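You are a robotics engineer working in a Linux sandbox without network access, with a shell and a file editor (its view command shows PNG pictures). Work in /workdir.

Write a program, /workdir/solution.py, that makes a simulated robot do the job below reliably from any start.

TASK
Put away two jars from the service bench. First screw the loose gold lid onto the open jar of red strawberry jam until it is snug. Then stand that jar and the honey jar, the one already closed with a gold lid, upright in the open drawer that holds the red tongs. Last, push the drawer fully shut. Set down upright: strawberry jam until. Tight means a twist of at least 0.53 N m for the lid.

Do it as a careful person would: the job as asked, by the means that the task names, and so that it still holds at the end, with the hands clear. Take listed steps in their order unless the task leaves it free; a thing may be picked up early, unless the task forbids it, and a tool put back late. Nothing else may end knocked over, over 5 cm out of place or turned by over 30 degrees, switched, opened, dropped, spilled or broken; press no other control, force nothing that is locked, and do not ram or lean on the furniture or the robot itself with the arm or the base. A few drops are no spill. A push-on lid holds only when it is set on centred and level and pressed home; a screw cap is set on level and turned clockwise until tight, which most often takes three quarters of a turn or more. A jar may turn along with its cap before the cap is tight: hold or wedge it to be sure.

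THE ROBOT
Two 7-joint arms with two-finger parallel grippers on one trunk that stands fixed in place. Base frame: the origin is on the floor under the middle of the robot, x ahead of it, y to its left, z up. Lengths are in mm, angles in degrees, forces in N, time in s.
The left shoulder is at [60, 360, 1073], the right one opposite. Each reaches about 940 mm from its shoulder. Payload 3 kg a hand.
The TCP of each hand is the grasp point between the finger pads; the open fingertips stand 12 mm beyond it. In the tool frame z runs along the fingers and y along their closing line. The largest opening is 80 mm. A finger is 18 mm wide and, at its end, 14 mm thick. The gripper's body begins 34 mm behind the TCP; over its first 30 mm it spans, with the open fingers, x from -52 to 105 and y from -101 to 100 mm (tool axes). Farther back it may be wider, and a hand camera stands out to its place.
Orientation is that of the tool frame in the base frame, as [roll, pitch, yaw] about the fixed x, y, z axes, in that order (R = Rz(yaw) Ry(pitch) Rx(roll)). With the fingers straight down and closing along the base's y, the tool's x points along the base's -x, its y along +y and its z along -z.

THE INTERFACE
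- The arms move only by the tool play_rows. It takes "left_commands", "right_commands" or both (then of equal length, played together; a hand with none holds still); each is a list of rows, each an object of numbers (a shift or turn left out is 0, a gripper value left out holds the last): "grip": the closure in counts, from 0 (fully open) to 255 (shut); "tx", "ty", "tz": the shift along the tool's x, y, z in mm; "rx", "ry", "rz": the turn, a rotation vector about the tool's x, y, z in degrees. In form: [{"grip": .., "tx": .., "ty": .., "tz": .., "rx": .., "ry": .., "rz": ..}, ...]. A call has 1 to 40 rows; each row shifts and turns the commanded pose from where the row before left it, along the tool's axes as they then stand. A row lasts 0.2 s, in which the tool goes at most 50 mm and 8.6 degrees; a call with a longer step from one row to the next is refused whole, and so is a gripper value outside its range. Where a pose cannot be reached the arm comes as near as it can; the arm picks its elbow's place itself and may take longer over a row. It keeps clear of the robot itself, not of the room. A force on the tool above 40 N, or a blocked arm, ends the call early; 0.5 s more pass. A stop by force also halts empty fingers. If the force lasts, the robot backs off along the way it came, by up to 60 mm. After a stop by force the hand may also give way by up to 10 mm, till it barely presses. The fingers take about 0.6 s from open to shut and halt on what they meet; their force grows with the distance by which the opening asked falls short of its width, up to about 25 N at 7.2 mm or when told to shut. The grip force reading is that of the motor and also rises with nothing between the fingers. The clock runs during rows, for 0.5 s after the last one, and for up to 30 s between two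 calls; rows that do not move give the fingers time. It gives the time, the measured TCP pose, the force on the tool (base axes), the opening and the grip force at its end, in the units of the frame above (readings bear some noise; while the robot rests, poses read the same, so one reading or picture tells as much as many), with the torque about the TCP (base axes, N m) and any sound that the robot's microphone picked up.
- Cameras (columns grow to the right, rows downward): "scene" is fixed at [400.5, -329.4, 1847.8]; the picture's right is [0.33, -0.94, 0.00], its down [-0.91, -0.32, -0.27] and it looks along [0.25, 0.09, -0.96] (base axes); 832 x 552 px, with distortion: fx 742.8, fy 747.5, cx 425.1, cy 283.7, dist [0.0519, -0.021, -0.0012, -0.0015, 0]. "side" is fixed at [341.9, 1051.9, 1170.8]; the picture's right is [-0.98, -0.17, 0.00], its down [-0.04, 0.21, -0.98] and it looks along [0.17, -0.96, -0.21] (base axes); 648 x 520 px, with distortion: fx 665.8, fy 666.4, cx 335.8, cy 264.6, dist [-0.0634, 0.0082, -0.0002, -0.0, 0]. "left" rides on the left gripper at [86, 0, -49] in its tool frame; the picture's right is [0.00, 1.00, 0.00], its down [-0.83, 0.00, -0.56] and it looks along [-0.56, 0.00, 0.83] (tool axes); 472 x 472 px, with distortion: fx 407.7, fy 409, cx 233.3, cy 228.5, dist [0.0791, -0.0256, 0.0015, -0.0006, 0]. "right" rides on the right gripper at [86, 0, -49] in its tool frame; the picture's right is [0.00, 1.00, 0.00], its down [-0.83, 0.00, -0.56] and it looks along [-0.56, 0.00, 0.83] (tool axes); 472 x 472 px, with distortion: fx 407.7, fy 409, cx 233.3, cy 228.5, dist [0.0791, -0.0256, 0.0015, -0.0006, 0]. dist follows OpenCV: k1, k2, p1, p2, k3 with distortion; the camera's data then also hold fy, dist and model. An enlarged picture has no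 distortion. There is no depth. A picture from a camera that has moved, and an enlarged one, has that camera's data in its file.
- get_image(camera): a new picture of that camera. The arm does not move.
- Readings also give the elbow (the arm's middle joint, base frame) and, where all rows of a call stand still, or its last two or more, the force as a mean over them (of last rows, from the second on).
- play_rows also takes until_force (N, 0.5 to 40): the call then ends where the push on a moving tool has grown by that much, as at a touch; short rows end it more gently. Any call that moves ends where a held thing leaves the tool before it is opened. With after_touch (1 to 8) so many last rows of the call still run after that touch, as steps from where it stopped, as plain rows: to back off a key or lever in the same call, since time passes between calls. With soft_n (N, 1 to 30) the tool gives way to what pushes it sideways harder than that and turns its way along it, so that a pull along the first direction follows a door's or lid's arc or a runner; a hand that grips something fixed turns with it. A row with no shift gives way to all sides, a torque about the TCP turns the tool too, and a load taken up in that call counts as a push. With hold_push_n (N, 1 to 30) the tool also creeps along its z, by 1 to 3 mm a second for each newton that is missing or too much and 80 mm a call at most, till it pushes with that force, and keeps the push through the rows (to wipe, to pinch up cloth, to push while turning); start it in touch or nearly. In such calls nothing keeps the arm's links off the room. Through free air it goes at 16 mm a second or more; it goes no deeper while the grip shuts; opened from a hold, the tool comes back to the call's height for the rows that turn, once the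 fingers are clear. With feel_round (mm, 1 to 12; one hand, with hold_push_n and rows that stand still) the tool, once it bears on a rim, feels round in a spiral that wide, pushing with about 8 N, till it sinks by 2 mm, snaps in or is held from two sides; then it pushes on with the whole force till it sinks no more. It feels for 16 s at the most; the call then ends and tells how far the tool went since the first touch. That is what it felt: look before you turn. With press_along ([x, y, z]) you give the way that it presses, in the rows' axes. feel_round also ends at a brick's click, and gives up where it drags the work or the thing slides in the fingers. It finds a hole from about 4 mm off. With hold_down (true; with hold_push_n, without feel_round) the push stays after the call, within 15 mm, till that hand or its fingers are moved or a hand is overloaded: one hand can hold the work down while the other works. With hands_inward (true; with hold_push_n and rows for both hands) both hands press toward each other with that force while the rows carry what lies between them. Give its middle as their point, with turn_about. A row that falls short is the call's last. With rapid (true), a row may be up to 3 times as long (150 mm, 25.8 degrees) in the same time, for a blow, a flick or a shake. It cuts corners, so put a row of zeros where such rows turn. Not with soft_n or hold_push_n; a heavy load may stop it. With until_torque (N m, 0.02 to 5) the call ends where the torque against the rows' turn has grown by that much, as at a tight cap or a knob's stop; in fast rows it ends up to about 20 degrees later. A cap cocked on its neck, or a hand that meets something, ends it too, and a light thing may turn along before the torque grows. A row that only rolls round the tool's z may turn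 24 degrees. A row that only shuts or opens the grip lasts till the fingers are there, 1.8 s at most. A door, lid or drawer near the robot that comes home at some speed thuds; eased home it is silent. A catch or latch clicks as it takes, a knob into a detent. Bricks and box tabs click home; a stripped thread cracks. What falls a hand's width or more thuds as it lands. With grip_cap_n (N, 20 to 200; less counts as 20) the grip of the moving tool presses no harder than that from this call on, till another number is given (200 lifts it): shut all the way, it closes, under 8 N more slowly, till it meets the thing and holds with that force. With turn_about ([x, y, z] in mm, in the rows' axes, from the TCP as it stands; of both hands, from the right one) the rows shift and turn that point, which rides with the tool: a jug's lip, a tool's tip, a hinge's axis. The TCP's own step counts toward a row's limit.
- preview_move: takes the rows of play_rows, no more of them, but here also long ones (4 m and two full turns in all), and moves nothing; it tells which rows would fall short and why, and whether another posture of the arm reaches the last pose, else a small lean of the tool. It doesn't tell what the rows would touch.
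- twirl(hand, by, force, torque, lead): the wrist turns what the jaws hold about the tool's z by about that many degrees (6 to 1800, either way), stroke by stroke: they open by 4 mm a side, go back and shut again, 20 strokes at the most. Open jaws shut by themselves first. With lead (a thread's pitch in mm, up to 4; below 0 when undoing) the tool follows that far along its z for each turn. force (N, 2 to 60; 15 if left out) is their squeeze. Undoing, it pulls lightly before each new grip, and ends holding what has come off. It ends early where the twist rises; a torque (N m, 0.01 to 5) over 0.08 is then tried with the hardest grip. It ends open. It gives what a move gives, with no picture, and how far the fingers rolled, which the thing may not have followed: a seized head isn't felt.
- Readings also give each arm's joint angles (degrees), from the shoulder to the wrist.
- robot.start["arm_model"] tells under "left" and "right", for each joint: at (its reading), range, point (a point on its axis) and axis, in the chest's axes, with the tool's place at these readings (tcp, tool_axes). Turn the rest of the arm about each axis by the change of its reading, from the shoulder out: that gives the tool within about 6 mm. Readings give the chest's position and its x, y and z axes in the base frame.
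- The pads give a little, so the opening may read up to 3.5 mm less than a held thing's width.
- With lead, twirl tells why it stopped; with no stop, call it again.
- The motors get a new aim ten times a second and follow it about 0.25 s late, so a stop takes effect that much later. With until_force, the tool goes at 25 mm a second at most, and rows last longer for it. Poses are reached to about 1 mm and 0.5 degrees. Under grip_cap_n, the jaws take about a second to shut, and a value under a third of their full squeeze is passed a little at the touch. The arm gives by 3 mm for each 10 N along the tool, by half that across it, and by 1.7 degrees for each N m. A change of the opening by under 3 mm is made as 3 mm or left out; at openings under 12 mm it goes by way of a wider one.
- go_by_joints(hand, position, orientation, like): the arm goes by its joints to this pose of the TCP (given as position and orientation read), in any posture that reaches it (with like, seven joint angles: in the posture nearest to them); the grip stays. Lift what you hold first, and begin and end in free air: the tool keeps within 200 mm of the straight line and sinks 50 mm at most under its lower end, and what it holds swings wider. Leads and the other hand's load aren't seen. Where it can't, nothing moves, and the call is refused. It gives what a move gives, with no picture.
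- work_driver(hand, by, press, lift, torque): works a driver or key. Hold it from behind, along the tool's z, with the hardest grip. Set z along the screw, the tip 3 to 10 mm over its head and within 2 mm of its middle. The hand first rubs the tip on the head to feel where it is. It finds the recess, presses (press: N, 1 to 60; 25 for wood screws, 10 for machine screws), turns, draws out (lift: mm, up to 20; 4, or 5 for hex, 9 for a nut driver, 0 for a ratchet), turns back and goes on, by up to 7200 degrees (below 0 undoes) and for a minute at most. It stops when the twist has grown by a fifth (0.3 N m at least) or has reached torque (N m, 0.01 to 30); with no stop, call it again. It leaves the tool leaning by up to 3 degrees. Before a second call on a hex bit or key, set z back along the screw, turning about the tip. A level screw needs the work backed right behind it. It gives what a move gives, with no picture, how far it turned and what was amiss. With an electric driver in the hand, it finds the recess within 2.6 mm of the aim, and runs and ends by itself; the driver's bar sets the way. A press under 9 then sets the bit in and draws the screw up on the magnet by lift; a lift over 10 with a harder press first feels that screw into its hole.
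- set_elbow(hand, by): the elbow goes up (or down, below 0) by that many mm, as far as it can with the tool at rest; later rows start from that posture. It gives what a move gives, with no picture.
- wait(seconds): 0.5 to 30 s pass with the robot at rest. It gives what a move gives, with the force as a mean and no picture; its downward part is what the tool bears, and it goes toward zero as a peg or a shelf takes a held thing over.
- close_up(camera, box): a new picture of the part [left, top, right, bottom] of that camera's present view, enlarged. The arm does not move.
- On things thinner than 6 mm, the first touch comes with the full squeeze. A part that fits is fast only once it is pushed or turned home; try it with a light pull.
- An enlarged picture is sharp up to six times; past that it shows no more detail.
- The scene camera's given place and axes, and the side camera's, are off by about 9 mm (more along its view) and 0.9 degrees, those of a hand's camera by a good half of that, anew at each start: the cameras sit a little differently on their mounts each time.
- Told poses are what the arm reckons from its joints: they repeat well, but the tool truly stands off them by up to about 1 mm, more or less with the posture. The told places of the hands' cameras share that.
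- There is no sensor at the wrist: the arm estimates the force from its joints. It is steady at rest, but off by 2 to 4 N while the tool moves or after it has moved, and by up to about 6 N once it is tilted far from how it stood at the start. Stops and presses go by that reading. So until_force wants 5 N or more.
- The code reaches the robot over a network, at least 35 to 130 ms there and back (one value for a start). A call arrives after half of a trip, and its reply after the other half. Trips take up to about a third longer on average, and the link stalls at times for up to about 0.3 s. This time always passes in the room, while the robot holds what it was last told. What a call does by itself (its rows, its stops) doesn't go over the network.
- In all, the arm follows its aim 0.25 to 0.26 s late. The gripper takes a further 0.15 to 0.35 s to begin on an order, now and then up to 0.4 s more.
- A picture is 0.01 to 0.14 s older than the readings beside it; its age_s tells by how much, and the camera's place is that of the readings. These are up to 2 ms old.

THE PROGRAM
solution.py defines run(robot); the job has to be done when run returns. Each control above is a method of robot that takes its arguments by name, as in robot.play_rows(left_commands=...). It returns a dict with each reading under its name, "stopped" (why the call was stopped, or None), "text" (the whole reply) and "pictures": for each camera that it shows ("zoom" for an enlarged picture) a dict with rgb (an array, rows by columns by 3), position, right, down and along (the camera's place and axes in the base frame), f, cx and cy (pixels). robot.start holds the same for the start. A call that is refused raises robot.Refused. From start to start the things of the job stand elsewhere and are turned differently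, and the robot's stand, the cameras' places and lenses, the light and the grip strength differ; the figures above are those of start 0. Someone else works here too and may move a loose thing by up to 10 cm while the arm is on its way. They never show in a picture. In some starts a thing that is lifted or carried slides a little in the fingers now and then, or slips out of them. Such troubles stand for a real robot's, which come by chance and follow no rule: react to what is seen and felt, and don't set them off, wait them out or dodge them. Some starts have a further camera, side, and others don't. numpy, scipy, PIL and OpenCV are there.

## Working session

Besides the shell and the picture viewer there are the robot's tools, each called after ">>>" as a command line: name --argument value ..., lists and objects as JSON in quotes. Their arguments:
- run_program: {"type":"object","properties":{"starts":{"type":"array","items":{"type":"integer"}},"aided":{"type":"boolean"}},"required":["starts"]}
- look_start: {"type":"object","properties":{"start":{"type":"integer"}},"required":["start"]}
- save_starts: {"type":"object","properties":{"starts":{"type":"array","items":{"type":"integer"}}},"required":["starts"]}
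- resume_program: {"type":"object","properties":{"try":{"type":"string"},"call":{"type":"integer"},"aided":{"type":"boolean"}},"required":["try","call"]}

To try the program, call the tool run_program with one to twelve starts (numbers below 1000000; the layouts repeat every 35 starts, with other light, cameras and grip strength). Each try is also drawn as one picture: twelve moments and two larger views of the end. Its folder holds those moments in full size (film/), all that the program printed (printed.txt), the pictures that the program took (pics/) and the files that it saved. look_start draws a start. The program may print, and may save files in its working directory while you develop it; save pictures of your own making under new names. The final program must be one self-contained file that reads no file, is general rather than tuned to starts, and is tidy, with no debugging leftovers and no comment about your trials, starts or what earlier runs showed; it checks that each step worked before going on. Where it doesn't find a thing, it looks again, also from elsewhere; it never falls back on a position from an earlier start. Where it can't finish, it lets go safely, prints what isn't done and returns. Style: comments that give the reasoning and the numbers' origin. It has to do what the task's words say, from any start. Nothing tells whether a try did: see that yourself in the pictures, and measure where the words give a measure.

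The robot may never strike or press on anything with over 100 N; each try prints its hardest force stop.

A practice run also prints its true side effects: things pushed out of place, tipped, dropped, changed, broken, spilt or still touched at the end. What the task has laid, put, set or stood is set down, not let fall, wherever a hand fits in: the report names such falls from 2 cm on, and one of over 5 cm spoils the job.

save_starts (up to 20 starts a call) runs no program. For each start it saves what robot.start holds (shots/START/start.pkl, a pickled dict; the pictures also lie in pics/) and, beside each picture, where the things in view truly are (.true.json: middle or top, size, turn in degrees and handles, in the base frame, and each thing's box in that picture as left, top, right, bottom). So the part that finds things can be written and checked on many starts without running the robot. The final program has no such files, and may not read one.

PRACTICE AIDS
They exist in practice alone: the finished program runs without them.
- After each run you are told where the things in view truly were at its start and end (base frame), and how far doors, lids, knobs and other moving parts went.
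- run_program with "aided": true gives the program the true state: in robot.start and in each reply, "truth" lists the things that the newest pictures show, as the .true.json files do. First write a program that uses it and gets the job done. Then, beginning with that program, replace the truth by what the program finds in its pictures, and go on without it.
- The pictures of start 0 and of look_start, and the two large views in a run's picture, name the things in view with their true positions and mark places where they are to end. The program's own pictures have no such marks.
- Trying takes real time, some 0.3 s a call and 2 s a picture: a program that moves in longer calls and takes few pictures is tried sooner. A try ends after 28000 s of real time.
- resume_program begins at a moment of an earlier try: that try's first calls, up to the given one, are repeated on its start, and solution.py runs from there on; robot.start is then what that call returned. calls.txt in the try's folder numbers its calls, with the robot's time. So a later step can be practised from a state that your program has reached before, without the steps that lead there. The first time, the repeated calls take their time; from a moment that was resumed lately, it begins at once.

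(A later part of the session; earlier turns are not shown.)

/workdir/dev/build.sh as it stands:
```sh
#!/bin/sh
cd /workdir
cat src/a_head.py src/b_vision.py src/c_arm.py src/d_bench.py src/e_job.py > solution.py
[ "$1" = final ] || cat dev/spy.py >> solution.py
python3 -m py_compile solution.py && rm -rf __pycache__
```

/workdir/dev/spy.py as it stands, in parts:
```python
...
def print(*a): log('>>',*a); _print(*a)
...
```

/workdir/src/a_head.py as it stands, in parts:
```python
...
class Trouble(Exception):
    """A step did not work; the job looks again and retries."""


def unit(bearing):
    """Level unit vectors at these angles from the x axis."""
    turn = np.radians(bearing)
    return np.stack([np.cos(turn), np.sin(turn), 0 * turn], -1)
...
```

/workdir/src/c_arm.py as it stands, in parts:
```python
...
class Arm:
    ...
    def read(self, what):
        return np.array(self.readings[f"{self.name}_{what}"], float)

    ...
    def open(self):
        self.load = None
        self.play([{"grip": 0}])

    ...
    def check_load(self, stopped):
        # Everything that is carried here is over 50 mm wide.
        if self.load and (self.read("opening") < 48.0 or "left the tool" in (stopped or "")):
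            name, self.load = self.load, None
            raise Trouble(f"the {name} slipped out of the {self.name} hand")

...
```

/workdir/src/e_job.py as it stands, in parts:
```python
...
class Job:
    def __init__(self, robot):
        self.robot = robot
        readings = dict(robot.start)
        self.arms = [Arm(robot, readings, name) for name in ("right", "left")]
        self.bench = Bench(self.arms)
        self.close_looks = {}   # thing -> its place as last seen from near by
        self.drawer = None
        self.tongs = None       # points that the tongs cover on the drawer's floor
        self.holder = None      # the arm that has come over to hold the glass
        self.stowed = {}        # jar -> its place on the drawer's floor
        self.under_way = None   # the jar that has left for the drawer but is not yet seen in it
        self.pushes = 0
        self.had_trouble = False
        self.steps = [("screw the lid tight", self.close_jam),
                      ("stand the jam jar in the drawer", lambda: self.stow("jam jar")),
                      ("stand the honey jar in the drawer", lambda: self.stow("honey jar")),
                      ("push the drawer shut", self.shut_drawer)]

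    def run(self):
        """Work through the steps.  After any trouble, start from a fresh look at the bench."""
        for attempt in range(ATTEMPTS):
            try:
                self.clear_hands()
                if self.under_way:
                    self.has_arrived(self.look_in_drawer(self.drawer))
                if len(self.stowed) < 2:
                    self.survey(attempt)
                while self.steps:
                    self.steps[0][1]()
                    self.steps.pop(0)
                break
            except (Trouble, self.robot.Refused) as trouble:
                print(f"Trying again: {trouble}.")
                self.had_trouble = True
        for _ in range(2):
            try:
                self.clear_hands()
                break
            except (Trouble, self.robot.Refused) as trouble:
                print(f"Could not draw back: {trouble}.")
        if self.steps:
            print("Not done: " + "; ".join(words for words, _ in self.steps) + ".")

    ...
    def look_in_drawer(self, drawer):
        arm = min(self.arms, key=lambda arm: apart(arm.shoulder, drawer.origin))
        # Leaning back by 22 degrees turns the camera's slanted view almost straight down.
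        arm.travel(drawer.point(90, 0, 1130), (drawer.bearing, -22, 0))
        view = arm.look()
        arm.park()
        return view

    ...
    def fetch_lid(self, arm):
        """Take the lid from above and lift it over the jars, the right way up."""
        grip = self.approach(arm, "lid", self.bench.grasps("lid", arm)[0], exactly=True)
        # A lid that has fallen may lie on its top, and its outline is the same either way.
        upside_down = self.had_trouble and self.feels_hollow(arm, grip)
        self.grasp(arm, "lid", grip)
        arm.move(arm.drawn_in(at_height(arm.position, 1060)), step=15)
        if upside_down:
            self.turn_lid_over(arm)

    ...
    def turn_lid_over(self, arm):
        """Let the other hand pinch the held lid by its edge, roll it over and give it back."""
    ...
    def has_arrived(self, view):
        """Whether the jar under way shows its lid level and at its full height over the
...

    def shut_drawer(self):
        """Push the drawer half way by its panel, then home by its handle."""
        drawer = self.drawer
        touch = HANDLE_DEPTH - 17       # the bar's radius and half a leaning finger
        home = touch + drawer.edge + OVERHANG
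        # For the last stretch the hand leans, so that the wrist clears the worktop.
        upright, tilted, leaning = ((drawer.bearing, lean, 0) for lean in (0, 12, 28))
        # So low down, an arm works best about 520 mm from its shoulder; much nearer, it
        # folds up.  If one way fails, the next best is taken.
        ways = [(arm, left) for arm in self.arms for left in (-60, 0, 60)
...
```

```bash
cd /workdir && cp dev/final_040.py solution.py && grep -n "turn_lid_over\|feels_hollow" runs/045_start1048/log.txt | cut -c1-260 | sed 's/<_flip_first<set_lid_on<close_jam//; s/<fetch_lid//' | tail -28; echo; grep -n "" runs/045_start1048/log.txt | sed -n '/stow/p;/>>/p;/look_in/p' | cut -c1-330 | tail -24
```

```text
40:    82.2 l move<turn_lid_over [519.5, 117.4, 1312.3] [90.4, 0.4, 0.2] F [1.3, -0.9, 1.3] Tz -0.2 op 13.3 31.8 q [8, -16, -2, 126, 91, 83, -199]  lid[521, 90, 1313]y-149t178
41:    85.5 l move<turn_lid_over [519.3, 26.4, 1311.4] [89.9, 0.0, 0.0] F [1.1, -0.4, 1.7] Tz -0.19 op 13.3 32.0 q [13, -13, 4, 123, 97, 73, -201]  lid[521, -1, 1312]y-149t178
42:    87.2 r close<take_hold<turn_lid_over [519.7, -1.2, 1320.7] [-179.6, -0.3, -90.1] F [2.8, -1.7, 1.1] Tz -0.05 op 60.1 32.1 q [37, 9, 0, 68, 0, 101, -51]  lid[520, -1, 1313]y-150t178
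43:    88.4 l turn_lid_over [520.0, 26.2, 1311.5] [89.9, 0.0, -0.2] F [1.1, 0.3, -0.2] Tz -0.22 op 30.2 0.2 q [13, -12, 4, 123, 97, 73, -201]  lid[519, -1, 1313]y-150t178
44:    91.8 l move<turn_lid_over [519.5, 248.0, 1312.9] [89.9, 0.0, -0.1] F [0.8, -0.1, 0.8] Tz -0.02 op 30.2 0.1 q [1, -15, -13, 124, 82, 99, -200]  
45:    93.2 l open<turn_lid_over [519.2, 247.3, 1312.9] [90.3, 0.0, 0.3] F [-0.1, -0.5, 2.1] Tz -0.04 op 79.9 0.1 q [1, -15, -13, 125, 82, 99, -200]  lid[519, -1, 1312]y-150t178
46:    97.9 l swing<travel<park<turn_lid_over [300.0, 499.9, 1300.3] [-179.9, 0.1, 179.8] F [2.2, 0.8, 1.6] Tz 0.13 op 79.9 0.0 q [-31, -46, 0, 125, 0, 101, -31]  lid[519, -1, 1313]y-150t178
90:   185.4 r move<feels_hollow [703.8, 14.1, 944.7] [179.9, -0.1, -149.8] F [1.9, -2.1, 1.2] Tz 0.1 op 79.9 0.0 q [36, 43, -9, 73, 7, 64, -3]  
91:   187.0 r close<feels_hollow [703.6, 14.1, 945.2] [179.9, -0.1, -149.8] F [1.9, -2.2, 0.9] Tz -0.02 op 0.0 22.6 q [36, 43, -9, 73, 7, 64, -3]  
92:   191.0 r feel<feels_hollow [704.4, 14.3, 916.9] [179.9, -0.1, -149.8] F [-0.5, -1.4, 2.1] Tz 0.08 op 0.0 22.6 q [36, 45, -8, 74, 7, 61, -3]  
93:   192.6 r move<feels_hollow [703.0, 13.5, 944.9] [-179.8, 0.4, -149.8] F [0.9, -1.0, 0.6] Tz 0.05 op 0.0 22.7 q [36, 42, -8, 74, 6, 63, -3]  
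94:   194.2 r open<feels_hollow [703.0, 13.3, 944.8] [-179.9, 0.4, -149.8] F [0.7, -1.6, -0.1] Tz -0.08 op 79.6 0.1 q [36, 42, -8, 74, 6, 63, -3]  
98:   204.2 l swing<turn_lid_over [520.0, 246.9, 1312.4] [153.7, 89.8, 63.5] F [0.7, -0.1, 0.5] Tz 0.1 op 79.6 0.1 q [0, -14, -12, 124, 82, 100, -110]  lid[704, 14, 1052]y-160t180
99:   206.4 r move<rise<turn_lid_over [679.5, 0.1, 1200.8] [180.0, 0.1, -149.6] F [0.5, -1.3, 0.7] Tz -0.05 op 59.8 30.8 q [34, 38, -9, 43, 6, 98, -2]  lid[679, 0, 1193]y-154t180
100:   209.1 r move<turn_lid_over [519.7, 0.1, 1319.7] [-180.0, 0.0, -90.1] F [-0.1, -2.1, -0.1] Tz -0.17 op 59.8 30.1 q [38, 9, 0, 68, 0, 101, -51]  lid[520, 0, 1312]y-95t180
101:   210.3 l turn_lid_over [520.0, 247.1, 1312.0] [169.7, 89.8, 79.6] F [0.9, -0.3, 0.5] Tz -0.06 op 29.9 0.0 q [0, -14, -12, 124, 82, 99, -110]  
102:   213.7 l move<turn_lid_over [520.0, 116.6, 1312.3] [-90.2, 0.1, -179.8] F [1.2, 0.1, -1.0] Tz -0.04 op 29.9 0.1 q [7, -16, -1, 126, 91, 84, -20]  
103:   217.0 l move<turn_lid_over [520.4, 26.4, 1311.9] [-89.9, -0.1, -179.9] F [0.7, 0.5, 0.1] Tz -0.08 op 29.9 0.1 q [12, -12, 5, 123, 97, 73, -21]  
104:   218.2 l close<turn_lid_over [520.4, 26.5, 1311.9] [-89.9, -0.1, -179.9] F [0.8, 0.3, 0.4] Tz -0.09 op 13.3 32.2 q [12, -13, 5, 123, 97, 73, -21]  
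105:   219.6 r open<turn_lid_over [519.9, -0.2, 1319.5] [-180.0, 0.0, -90.1] F [0.5, -1.9, 0.0] Tz -0.02 op 79.9 0.1 q [38, 10, 0, 68, 0, 101, -51]  
106:   222.0 l move<turn_lid_over [520.2, 116.9, 1311.6] [-89.9, -0.1, 179.8] F [2.6, 0.2, 1.4] Tz -0.38 op 13.3 32.1 q [7, -16, -2, 126, 91, 84, -20]  lid[519, 90, 1312]y-95t180
107:   227.6 l move<turn_lid_over [520.0, 117.2, 1312.0] [90.4, -0.1, 0.1] F [1.1, -0.6, 0.8] Tz 0.05 op 13.3 32.3 q [8, -16, -2, 126, 91, 83, -200]  lid[521, 90, 1312]y-85t1
108:   230.9 l move<turn_lid_over [520.5, 26.1, 1311.5] [89.9, -0.1, 0.0] F [0.9, -0.7, 0.2] Tz -0.01 op 13.3 32.5 q [13, -12, 4, 123, 97, 73, -201]  lid[521, -1, 1311]y-85t0
109:   232.6 r close<take_hold<turn_lid_over [520.0, -0.2, 1319.5] [-180.0, 0.0, -90.2] F [2.9, -3.1, 1.4] Tz -0.05 op 59.8 31.7 q [38, 9, 0, 68, 0, 101, -51]  lid[520, 0, 1311]y-86t0
110:   233.8 l turn_lid_over [519.9, 26.4, 1311.7] [89.9, -0.1, -0.1] F [1.7, -0.9, 1.1] Tz -0.17 op 30.2 0.0 q [13, -12, 4, 123, 97, 73, -201]  lid[520, 0, 1311]y-85t0
111:   237.2 l move<turn_lid_over [520.5, 247.1, 1312.8] [90.4, -0.1, 0.1] F [0.7, -1.4, -0.1] Tz 0.05 op 30.2 0.0 q [1, -15, -13, 124, 82, 99, -200]  
112:   238.6 l open<turn_lid_over [520.5, 246.9, 1312.8] [90.4, -0.1, 0.1] F [0.7, -1.2, 0.0] Tz 0.04 op 79.9 0.1 q [1, -15, -13, 124, 82, 99, -200]  
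113:   243.3 l swing<travel<park<turn_lid_over [299.4, 500.3, 1300.1] [-179.8, 0.0, 179.9] F [-1.4, 1.5, 0.3] Tz 0.09 op 79.9 0.0 q [-31, -46, 0, 124, 0, 101, -31]  

145:>> The lid is tight: it took a twist of 0.98 N m.
150:   317.9 r move<stow<<lambda> [525.2, 15.1, 1200.7] [-179.9, 0.3, 179.9] F [1.4, -1.7, 1.4] Tz -0.02 op 59.4 31.3 q [48, 6, -10, 91, 0, 81, 38]  str[525, 15, 1142]y-148t0 lid[525, 15, 1190]y-179t0
151:   323.7 r move<lower<stow<<lambda> [525.8, 15.2, 729.6] [-180.0, 0.3, 179.4] F [2.5, -1.3, 1.2] Tz -0.17 op 59.4 30.9 q [48, 42, -8, 112, 12, 25, 30]  str[525, 15, 671]y-149t0 lid[525, 15, 719]y-180t0
152:   327.4 r feel<lower<stow<<lambda> [526.0, 16.4, 720.1] [180.0, -0.1, 179.4] F [1.3, -1.8, 2.3] Tz 0.02 op 59.4 30.5 q [47, 44, -7, 111, 13, 25, 30] STOP  the force on the tool changed by as much as was asked; the commanded pose now lies on the row's line, as far  str[525, 16, 662]y-149t0 lid[525, 16, 710]y-180t0
153:   329.3 r open<lower<stow<<lambda> [525.8, 15.3, 717.9] [-179.9, -0.1, 179.4] F [2.0, -1.9, 1.7] Tz 0.06 op 79.9 0.1 q [47, 44, -7, 111, 13, 24, 30]  str[525, 11, 661]y-149t0 lid[525, 11, 710]y-179t0
154:   331.1 r move<lower<stow<<lambda> [525.4, 15.1, 778.0] [180.0, 0.0, 179.9] F [1.0, -2.1, 0.9] Tz -0.01 op 79.9 0.1 q [48, 36, -9, 115, 11, 29, 31]  
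155:   332.0 r move<stow<<lambda> [525.8, 15.1, 808.3] [180.0, 0.0, 179.9] F [-0.6, -1.8, 3.6] Tz -0.07 op 79.9 0.1 q [49, 32, -10, 116, 10, 32, 32]  
156:  PIC 23 right stow<<lambda> 
157:   335.2 r move<rise<travel<park<approach<fetch<stow<<lambda> [526.7, 13.6, 1200.3] [180.0, 0.0, 179.9] F [-0.1, -1.1, 0.8] Tz -0.11 op 79.9 0.1 q [49, 6, -11, 91, 1, 82, 37]  
158:   338.3 r swing<travel<park<approach<fetch<stow<<lambda> [299.9, -500.0, 1300.1] [179.9, 0.0, -179.8] F [-0.1, -1.5, 1.9] Tz 0.08 op 79.9 0.1 q [-31, -46, 0, 124, 0, 101, -31]  
159:   341.9 l swing<travel<approach<fetch<stow<<lambda> [743.7, 299.2, 1200.1] [-179.8, 0.1, 175.1] F [1.0, 2.1, 0.3] Tz -0.06 op 79.9 0.0 q [5, 26, 0, 62, 0, 90, 0]  
160:   343.7 l move<travel<approach<fetch<stow<<lambda> [742.9, 299.1, 1080.3] [179.8, -0.1, 174.7] F [0.4, 1.5, 1.0] Tz 0.08 op 79.9 0.0 q [5, 24, 0, 82, 0, 72, 0]  
161:   344.4 l move<inspect<approach<fetch<stow<<lambda> [742.9, 297.8, 1079.5] [179.8, -0.1, 174.7] F [0.9, 0.1, 1.8] Tz 0.14 op 79.9 0.0 q [5, 24, 0, 83, 0, 72, 0]  
162:  PIC 24 left sight<inspect<approach<fetch<stow<<lambda> 
163:   349.8 l feel<grasp<fetch<stow<<lambda> [743.1, 298.5, 995.0] [-179.7, -0.1, 174.7] F [1.1, 1.8, 2.8] Tz 0.0 op 79.9 0.0 q [7, 28, -2, 90, 1, 61, -1]  
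164:   351.4 l close<take_hold<grasp<fetch<stow<<lambda> [743.1, 298.8, 995.0] [-179.6, -0.1, 175.1] F [0.6, 1.9, 1.4] Tz 0.02 op 58.0 31.6 q [7, 28, -2, 90, 1, 61, -1]  
165:   353.4 l move<stow<<lambda> [743.8, 298.5, 1019.9] [179.9, 0.1, 174.7] F [1.9, 0.2, -5.0] Tz 0.19 op 58.0 31.4 q [7, 26, -2, 88, 1, 64, 0]  hon[744, 299, 973]y-80t1
166:   355.9 l move<stow<<lambda> [560.6, 228.1, 1020.2] [179.9, 0.2, 178.9] F [0.7, 2.3, 0.7] Tz -0.01 op 0.0 22.8 q [13, -1, 0, 128, 0, 52, 13] STOP  the held thing left the tool; the commanded pose is now the measured one heard: thud, thud str[521, 11, 661]y-149t0 hon[633, 206, 658]y-54t0 lid[521, 11, 710]y-179t0
167:>> Trying again: the honey jar slipped out of the left hand.
171:   365.2 l swing<travel<look_in_drawer [529.9, 75.6, 1200.2] [-179.7, -22.1, 179.7] F [2.2, 0.5, 1.7] Tz 0.05 op 79.9 0.0 q [22, 11, 5, 82, 9, 105, 28]  
172:   366.9 l move<travel<look_in_drawer [529.7, 73.4, 1129.7] [179.6, -21.9, 179.9] F [1.6, 2.1, -0.1] Tz 0.04 op 79.9 0.0 q [22, 11, 5, 93, 8, 95, 27]  
173:  PIC 25 left look_in_drawer 
174:   368.0 l move<rise<travel<park<look_in_drawer [529.9, 73.4, 1200.3] [-179.9, -21.9, 179.7] F [1.2, 1.6, -0.1] Tz 0.16 op 79.9 0.1 q [22, 11, 5, 82, 9, 105, 28]  
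175:   370.4 l swing<travel<park<look_in_drawer [299.9, 500.3, 1300.0] [-179.9, 0.2, 179.9] F [2.5, 1.6, 2.0] Tz 0.09 op 79.9 0.1 q [-31, -46, 0, 125, 0, 101, -31]  
```

View /workdir/runs/045_start1048/film.png

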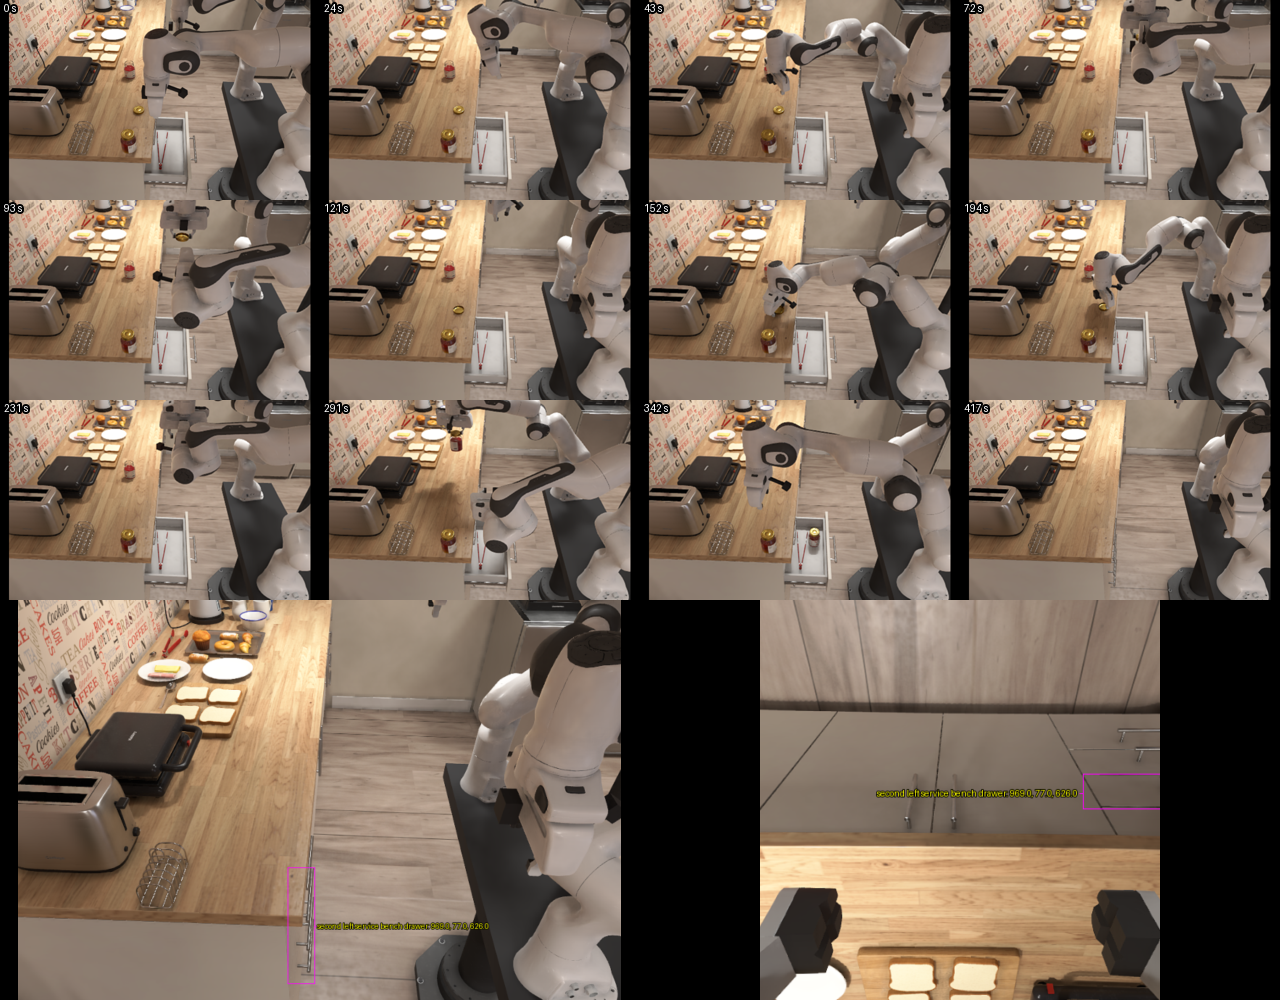

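```bash
cd /workdir && grep -H "jar slipped" runs/*/printed.txt | sed 's/runs\///; s/\/printed.txt:Trying again://' ; ls runs/045_start1048/pics | grep png | tail -4
```

```text
009_start9/printed.txt:Looking again: the honey jar slipped out of the left hand.
010_start30 the honey jar slipped out of the left hand.
012_start62 the honey jar slipped out of the left hand.
013_start100 the honey jar slipped out of the left hand.
013_start67 the honey jar slipped out of the left hand.
018_start62/printed.txt:<run_path>.Trouble: the honey jar slipped out of the left hand
019_start62/printed.txt:<run_path>.Trouble: the honey jar slipped out of the left hand
020_start62/printed.txt:<run_path>.Trouble: the honey jar slipped out of the right hand
023_start109 the honey jar slipped out of the right hand.
023_start118 the honey jar slipped out of the left hand.
024_start1002 the jam jar slipped out of the right hand.
024_start1006 the honey jar slipped out of the left hand.
025_start1002 the honey jar slipped out of the right hand.
034_start1002 the jam jar slipped out of the right hand.
034_start1002 the jam jar slipped out of the right hand.
035_start61 the jam jar slipped out of the right hand.
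035_start68 the jam jar slipped out of the left hand.
037_start1018 the jam jar slipped out of the right hand.
037_start1018 the honey jar slipped out of the left hand.
038_start1030 the jam jar slipped out of the right hand.
038_start1033 the honey jar slipped out of the right hand.
040_start1039 the jam jar slipped out of the left hand.
044_start1059 the honey jar slipped out of the left hand.
045_start1048 the honey jar slipped out of the left hand.
153_right.png
188_right.png
195_left.png
206_left.png
```

```bash
cd /workdir && python3 - <<'EOF'
def edit(p,pairs):
    s=open(p).read()
    for old,new in pairs:
        assert s.count(old)==1,old
        s=s.replace(old,new)
    open(p,'w').write(s)
edit('src/a_head.py',[
('''    """A step did not work; the job looks again and retries."""
''','''    """A step did not work; the job looks again and retries."""


class Slip(Trouble):
    """A load has left the fingers."""
''')])
edit('src/c_arm.py',[
('raise Trouble(f"the {name} slipped out','raise Slip(f"the {name} slipped out')])
edit('src/e_job.py',[
("""        self.had_trouble = False
""","""        self.last_trouble = None
"""),
("""                self.had_trouble = True
""","""                self.last_trouble = trouble
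"""),
("self.had_trouble and self.feels_hollow","self.last_trouble and self.feels_hollow"),
("""                    self.has_arrived(self.look_in_drawer(self.drawer))
""","""                    self.look_for_stray()
"""),
("""    def shut_drawer(self):
""",'''    def look_for_stray(self):
        """See whether the jar that met trouble on its way stands in the drawer after all."""
        name = self.under_way
        if self.has_arrived(self.look_in_drawer(self.drawer)):
            if isinstance(self.last_trouble, Slip):
                print(f"Not done: set the {name} down; it fell, and stands upright in the drawer.")

    def shut_drawer(self):
'''),
])
EOF
cat > dev/fliptest.py <<'EOF'


_fetch_lid = Job.fetch_lid
_hollow = Job.feels_hollow
def _flip_first(self, arm):
    if not self.last_trouble:
        self.last_trouble = Trouble("test")
        _fetch_lid(self, arm)
        self.turn_lid_over(arm)
        raise Trouble("TEST: lid laid upside down")
    _fetch_lid(self, arm)
def _said(self, arm, grip):
    r = _hollow(self, arm, grip); print("TEST: hollow", r, arm.name); return r
Job.fetch_lid = _flip_first
Job.feels_hollow = _said
ATTEMPTS = 5
EOF
dev/build.sh final && awk 'length>100' solution.py; cp solution.py dev/final_046.py; dev/build.sh && cat dev/fliptest.py >> solution.py
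```

```text
(no output)
```

>>> run_program --starts '[1045,1019,1056,1059,1037]' --aided true

```text
start 1045: the program ran to its end; ended at 421 s after 204 calls; force stops 0; side effects: none; picture: runs/046_start1045/film.png
truly, at the start (base frame, mm): strawberry jam jar middle [816.0, 10.0, 951.0], turned 72.0 degrees; honey jar middle [519.0, 526.0, 948.0], turned 40.0 degrees; second left service bench drawer middle [567.0, 322.0, 626.0], slid to 240.0 (shut 0.0, open 655.0); lid middle [519.0, 526.0, 992.0], turned 40.0 degrees; lid middle [639.0, 252.0, 907.0], turned -45.0 degrees; toast rack middle [643.0, 581.0, 960.0], turned -45.0 degrees; toaster browning dial middle [765.0, 609.0, 938.0], turned to 100.0 degrees (shut 0.0, open 250.0); toaster cancel button middle [725.0, 654.0, 938.0], slid to -0.0 (shut 0.0, open 2.0); toaster lever middle [821.0, 708.0, 1026.0], slid to -0.0 (shut 0.0, open 76.0)
truly, at the end (base frame, mm): strawberry jam jar middle [500.0, 451.0, 661.0], turned -54.0 degrees; honey jar middle [588.0, 366.0, 658.0], turned 65.0 degrees; second left service bench drawer middle [737.0, 492.0, 626.0], slid to -0.0 (shut 0.0, open 655.0)
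truly, parts that move: second left service bench drawer slides from 0 (shut) to 655 (open) mm: 240 at the start, -0 to 240 on the way, -0 at the end; toaster browning dial turns from 0 (shut) to 250 (open) degrees: 100 at the start, 100 to 100 on the way, 100 at the end; toaster cancel button slides from 0 (shut) to 2 (open) mm: -0 at the start, -0 to -0 on the way, -0 at the end; toaster lever slides from 0 (shut) to 76 (open) mm: -0 at the start, -0 to -0 on the way, -0 at the end; sandwich press switch turns from -7 (shut) to 7 (open) degrees: -7 at the start, -7 to -7 on the way, -7 at the end; top left service bench drawer slides from 0 (shut) to 655 (open) mm: 0 at the start, 0 to 0 on the way, 0 at the end; left service bench cupboard door turns from 0 (shut) to 94 (open) degrees: 0 at the start, 0 to 0 on the way, 0 at the end; third left service bench drawer slides from 0 (shut) to 655 (open) mm: 0 at the start, 0 to 0 on the way, 0 at the end
TEST: hollow False left
Trying again: TEST: lid laid upside down.
Trying again: the honey jar was not seen.
TEST: hollow True left
The lid is tight: it took a twist of 0.84 N m.

start 1019: the program ran to its end; ended at 481 s after 216 calls; force stops 0; side effects: none; picture: runs/046_start1019/film.png
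truly, at the start (base frame, mm): strawberry jam jar middle [755.0, -687.0, 951.0], turned -149.0 degrees; second left service bench drawer inside top [798.0, -618.0, 610.0], turned -135.0 degrees; honey jar middle [977.0, -492.0, 948.0], turned -81.0 degrees; second left service bench drawer middle [747.0, -567.0, 626.0], slid to 240.0 (shut 0.0, open 655.0)
truly, at the end (base frame, mm): strawberry jam jar middle [718.0, -640.0, 661.0], turned -99.0 degrees; honey jar middle [804.0, -560.0, 658.0], turned -119.0 degrees; second left service bench drawer middle [916.0, -737.0, 626.0], slid to -0.0 (shut 0.0, open 655.0)
truly, parts that move: second left service bench drawer slides from 0 (shut) to 655 (open) mm: 240 at the start, -0 to 240 on the way, -0 at the end; toaster browning dial turns from 0 (shut) to 250 (open) degrees: 100 at the start, 100 to 100 on the way, 100 at the end; top left service bench drawer slides from 0 (shut) to 655 (open) mm: 0 at the start, 0 to 0 on the way, 0 at the end; toaster cancel button slides from 0 (shut) to 2 (open) mm: -0 at the start, -0 to -0 on the way, -0 at the end; sandwich press switch turns from -7 (shut) to 7 (open) degrees: -7 at the start, -7 to -7 on the way, -7 at the end; sandwich press lid turns from 0 (shut) to 100 (open) degrees: -0 at the start, -0 to -0 on the way, -0 at the end; toaster lever slides from 0 (shut) to 76 (open) mm: -0 at the start, -0 to -0 on the way, -0 at the end; third left service bench drawer slides from 0 (shut) to 655 (open) mm: 0 at the start, 0 to 0 on the way, 0 at the end
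TEST: hollow False right
Trying again: TEST: lid laid upside down.
Trying again: the jam jar was not seen.
TEST: hollow True right
The lid is tight: it took a twist of 0.88 N m.

start 1056: the program ran to its end; ended at 411 s after 185 calls; force stops 0; side effects: none; picture: runs/046_start1056/film.png
truly, at the start (base frame, mm): strawberry jam jar middle [941.0, -164.0, 951.0], turned 134.0 degrees; second left service bench drawer inside top [801.0, -73.0, 610.0], turned -90.0 degrees; honey jar middle [694.0, 121.0, 948.0], turned 161.0 degrees; second left service bench drawer middle [729.0, -73.0, 626.0], slid to 240.0 (shut 0.0, open 655.0); lid middle [694.0, 121.0, 992.0], turned 161.0 degrees; lid middle [730.0, -123.0, 907.0], turned -90.0 degrees
truly, at the end (base frame, mm): strawberry jam jar middle [763.0, -136.0, 661.0], turned -172.0 degrees; honey jar middle [764.0, 68.0, 658.0], turned -179.0 degrees; second left service bench drawer middle [969.0, -73.0, 626.0], slid to -0.0 (shut 0.0, open 655.0)
truly, parts that move: second left service bench drawer slides from 0 (shut) to 655 (open) mm: 240 at the start, -0 to 240 on the way, -0 at the end; toaster browning dial turns from 0 (shut) to 250 (open) degrees: 100 at the start, 100 to 100 on the way, 100 at the end; sandwich press lid turns from 0 (shut) to 100 (open) degrees: -0 at the start, -0 to -0 on the way, -0 at the end; toaster cancel button slides from 0 (shut) to 2 (open) mm: -0 at the start, -0 to -0 on the way, -0 at the end; toaster lever slides from 0 (shut) to 76 (open) mm: -0 at the start, -0 to -0 on the way, -0 at the end; sandwich press switch turns from -7 (shut) to 7 (open) degrees: -7 at the start, -7 to -7 on the way, -7 at the end; top left service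 bench drawer slides from 0 (shut) to 655 (open) mm: 0 at the start, 0 to 0 on the way, 0 at the end; third left service bench drawer slides from 0 (shut) to 655 (open) mm: 0 at the start, 0 to 0 on the way, 0 at the end
TEST: hollow False right
Trying again: TEST: lid laid upside down.
TEST: hollow True right
The lid is tight: it took a twist of 0.81 N m.

start 1059: the program ran to its end; ended at 411 s after 197 calls; force stops 0; side effects: none; picture: runs/046_start1059/film.png
truly, at the start (base frame, mm): strawberry jam jar middle [669.0, -233.0, 951.0], turned -177.0 degrees; second left service bench drawer inside top [751.0, 277.0, 610.0], turned -90.0 degrees; honey jar middle [849.0, 100.0, 948.0], turned -3.0 degrees; second left service bench drawer middle [679.0, 277.0, 626.0], slid to 240.0 (shut 0.0, open 655.0); lid middle [680.0, -3.0, 907.0], turned -90.0 degrees; lid middle [849.0, 100.0, 992.0], turned -3.0 degrees; slice of bread middle [947.0, -260.0, 929.0]
truly, at the end (base frame, mm): strawberry jam jar middle [716.0, 215.0, 661.0], turned -125.0 degrees; honey jar middle [718.0, 355.0, 658.0], turned 15.0 degrees; second left service bench drawer middle [919.0, 277.0, 626.0], slid to -0.0 (shut 0.0, open 655.0)
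truly, parts that move: second left service bench drawer slides from 0 (shut) to 655 (open) mm: 240 at the start, -0 to 240 on the way, -0 at the end; sandwich press switch turns from -7 (shut) to 7 (open) degrees: -7 at the start, -7 to -7 on the way, -7 at the end; sandwich press lid turns from 0 (shut) to 100 (open) degrees: -0 at the start, -0 to -0 on the way, -0 at the end; top left service bench drawer slides from 0 (shut) to 655 (open) mm: 0 at the start, 0 to 0 on the way, 0 at the end; left service bench cupboard door turns from 0 (shut) to 94 (open) degrees: 0 at the start, 0 to 0 on the way, 0 at the end; toaster browning dial turns from 0 (shut) to 250 (open) degrees: 100 at the start, 100 to 100 on the way, 100 at the end; toaster lever slides from 0 (shut) to 76 (open) mm: -0 at the start, -0 to -0 on the way, -0 at the end; toaster cancel button slides from 0 (shut) to 2 (open) mm: -0 at the start, -0 to -0 on the way, -0 at the end
TEST: hollow False right
Trying again: TEST: lid laid upside down.
TEST: hollow True right
The lid is tight: it took a twist of 0.97 N m.

start 1037: the program ran to its end; ended at 466 s after 205 calls; force stops 0; side effects: none; picture: runs/046_start1037/film.png
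truly, at the start (base frame, mm): strawberry jam jar middle [935.0, -559.0, 951.0], turned 108.0 degrees; second left service bench drawer inside top [901.0, -173.0, 610.0], turned -90.0 degrees; honey jar middle [911.0, -310.0, 948.0], turned -73.0 degrees; second left service bench drawer middle [829.0, -173.0, 626.0], slid to 240.0 (shut 0.0, open 655.0); lid middle [830.0, -432.0, 907.0], turned -90.0 degrees
truly, at the end (base frame, mm): strawberry jam jar middle [870.0, -235.0, 661.0], turned -167.0 degrees; honey jar middle [871.0, -103.0, 658.0], turned -75.0 degrees; second left service bench drawer middle [1069.0, -173.0, 626.0], slid to -0.0 (shut 0.0, open 655.0)
truly, parts that move: second left service bench drawer slides from 0 (shut) to 655 (open) mm: 240 at the start, -0 to 240 on the way, -0 at the end; sandwich press switch turns from -7 (shut) to 7 (open) degrees: -7 at the start, -7 to -7 on the way, -7 at the end; sandwich press lid turns from 0 (shut) to 100 (open) degrees: -0 at the start, -0 to -0 on the way, -0 at the end; top left service bench drawer slides from 0 (shut) to 655 (open) mm: 0 at the start, 0 to 0 on the way, 0 at the end; toaster browning dial turns from 0 (shut) to 250 (open) degrees: 100 at the start, 100 to 100 on the way, 100 at the end; toaster cancel button slides from 0 (shut) to 2 (open) mm: -0 at the start, -0 to -0 on the way, -0 at the end; toaster lever slides from 0 (shut) to 76 (open) mm: -0 at the start, -0 to -0 on the way, -0 at the end; third left service bench drawer slides from 0 (shut) to 655 (open) mm: 0 at the start, 0 to 0 on the way, 0 at the end
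TEST: hollow False right
Trying again: TEST: lid laid upside down.
TEST: hollow True right
The lid is tight: it took a twist of 0.82 N m.
```

```bash
cd /workdir && cp dev/final_046.py solution.py
```

```text
(no output)
```

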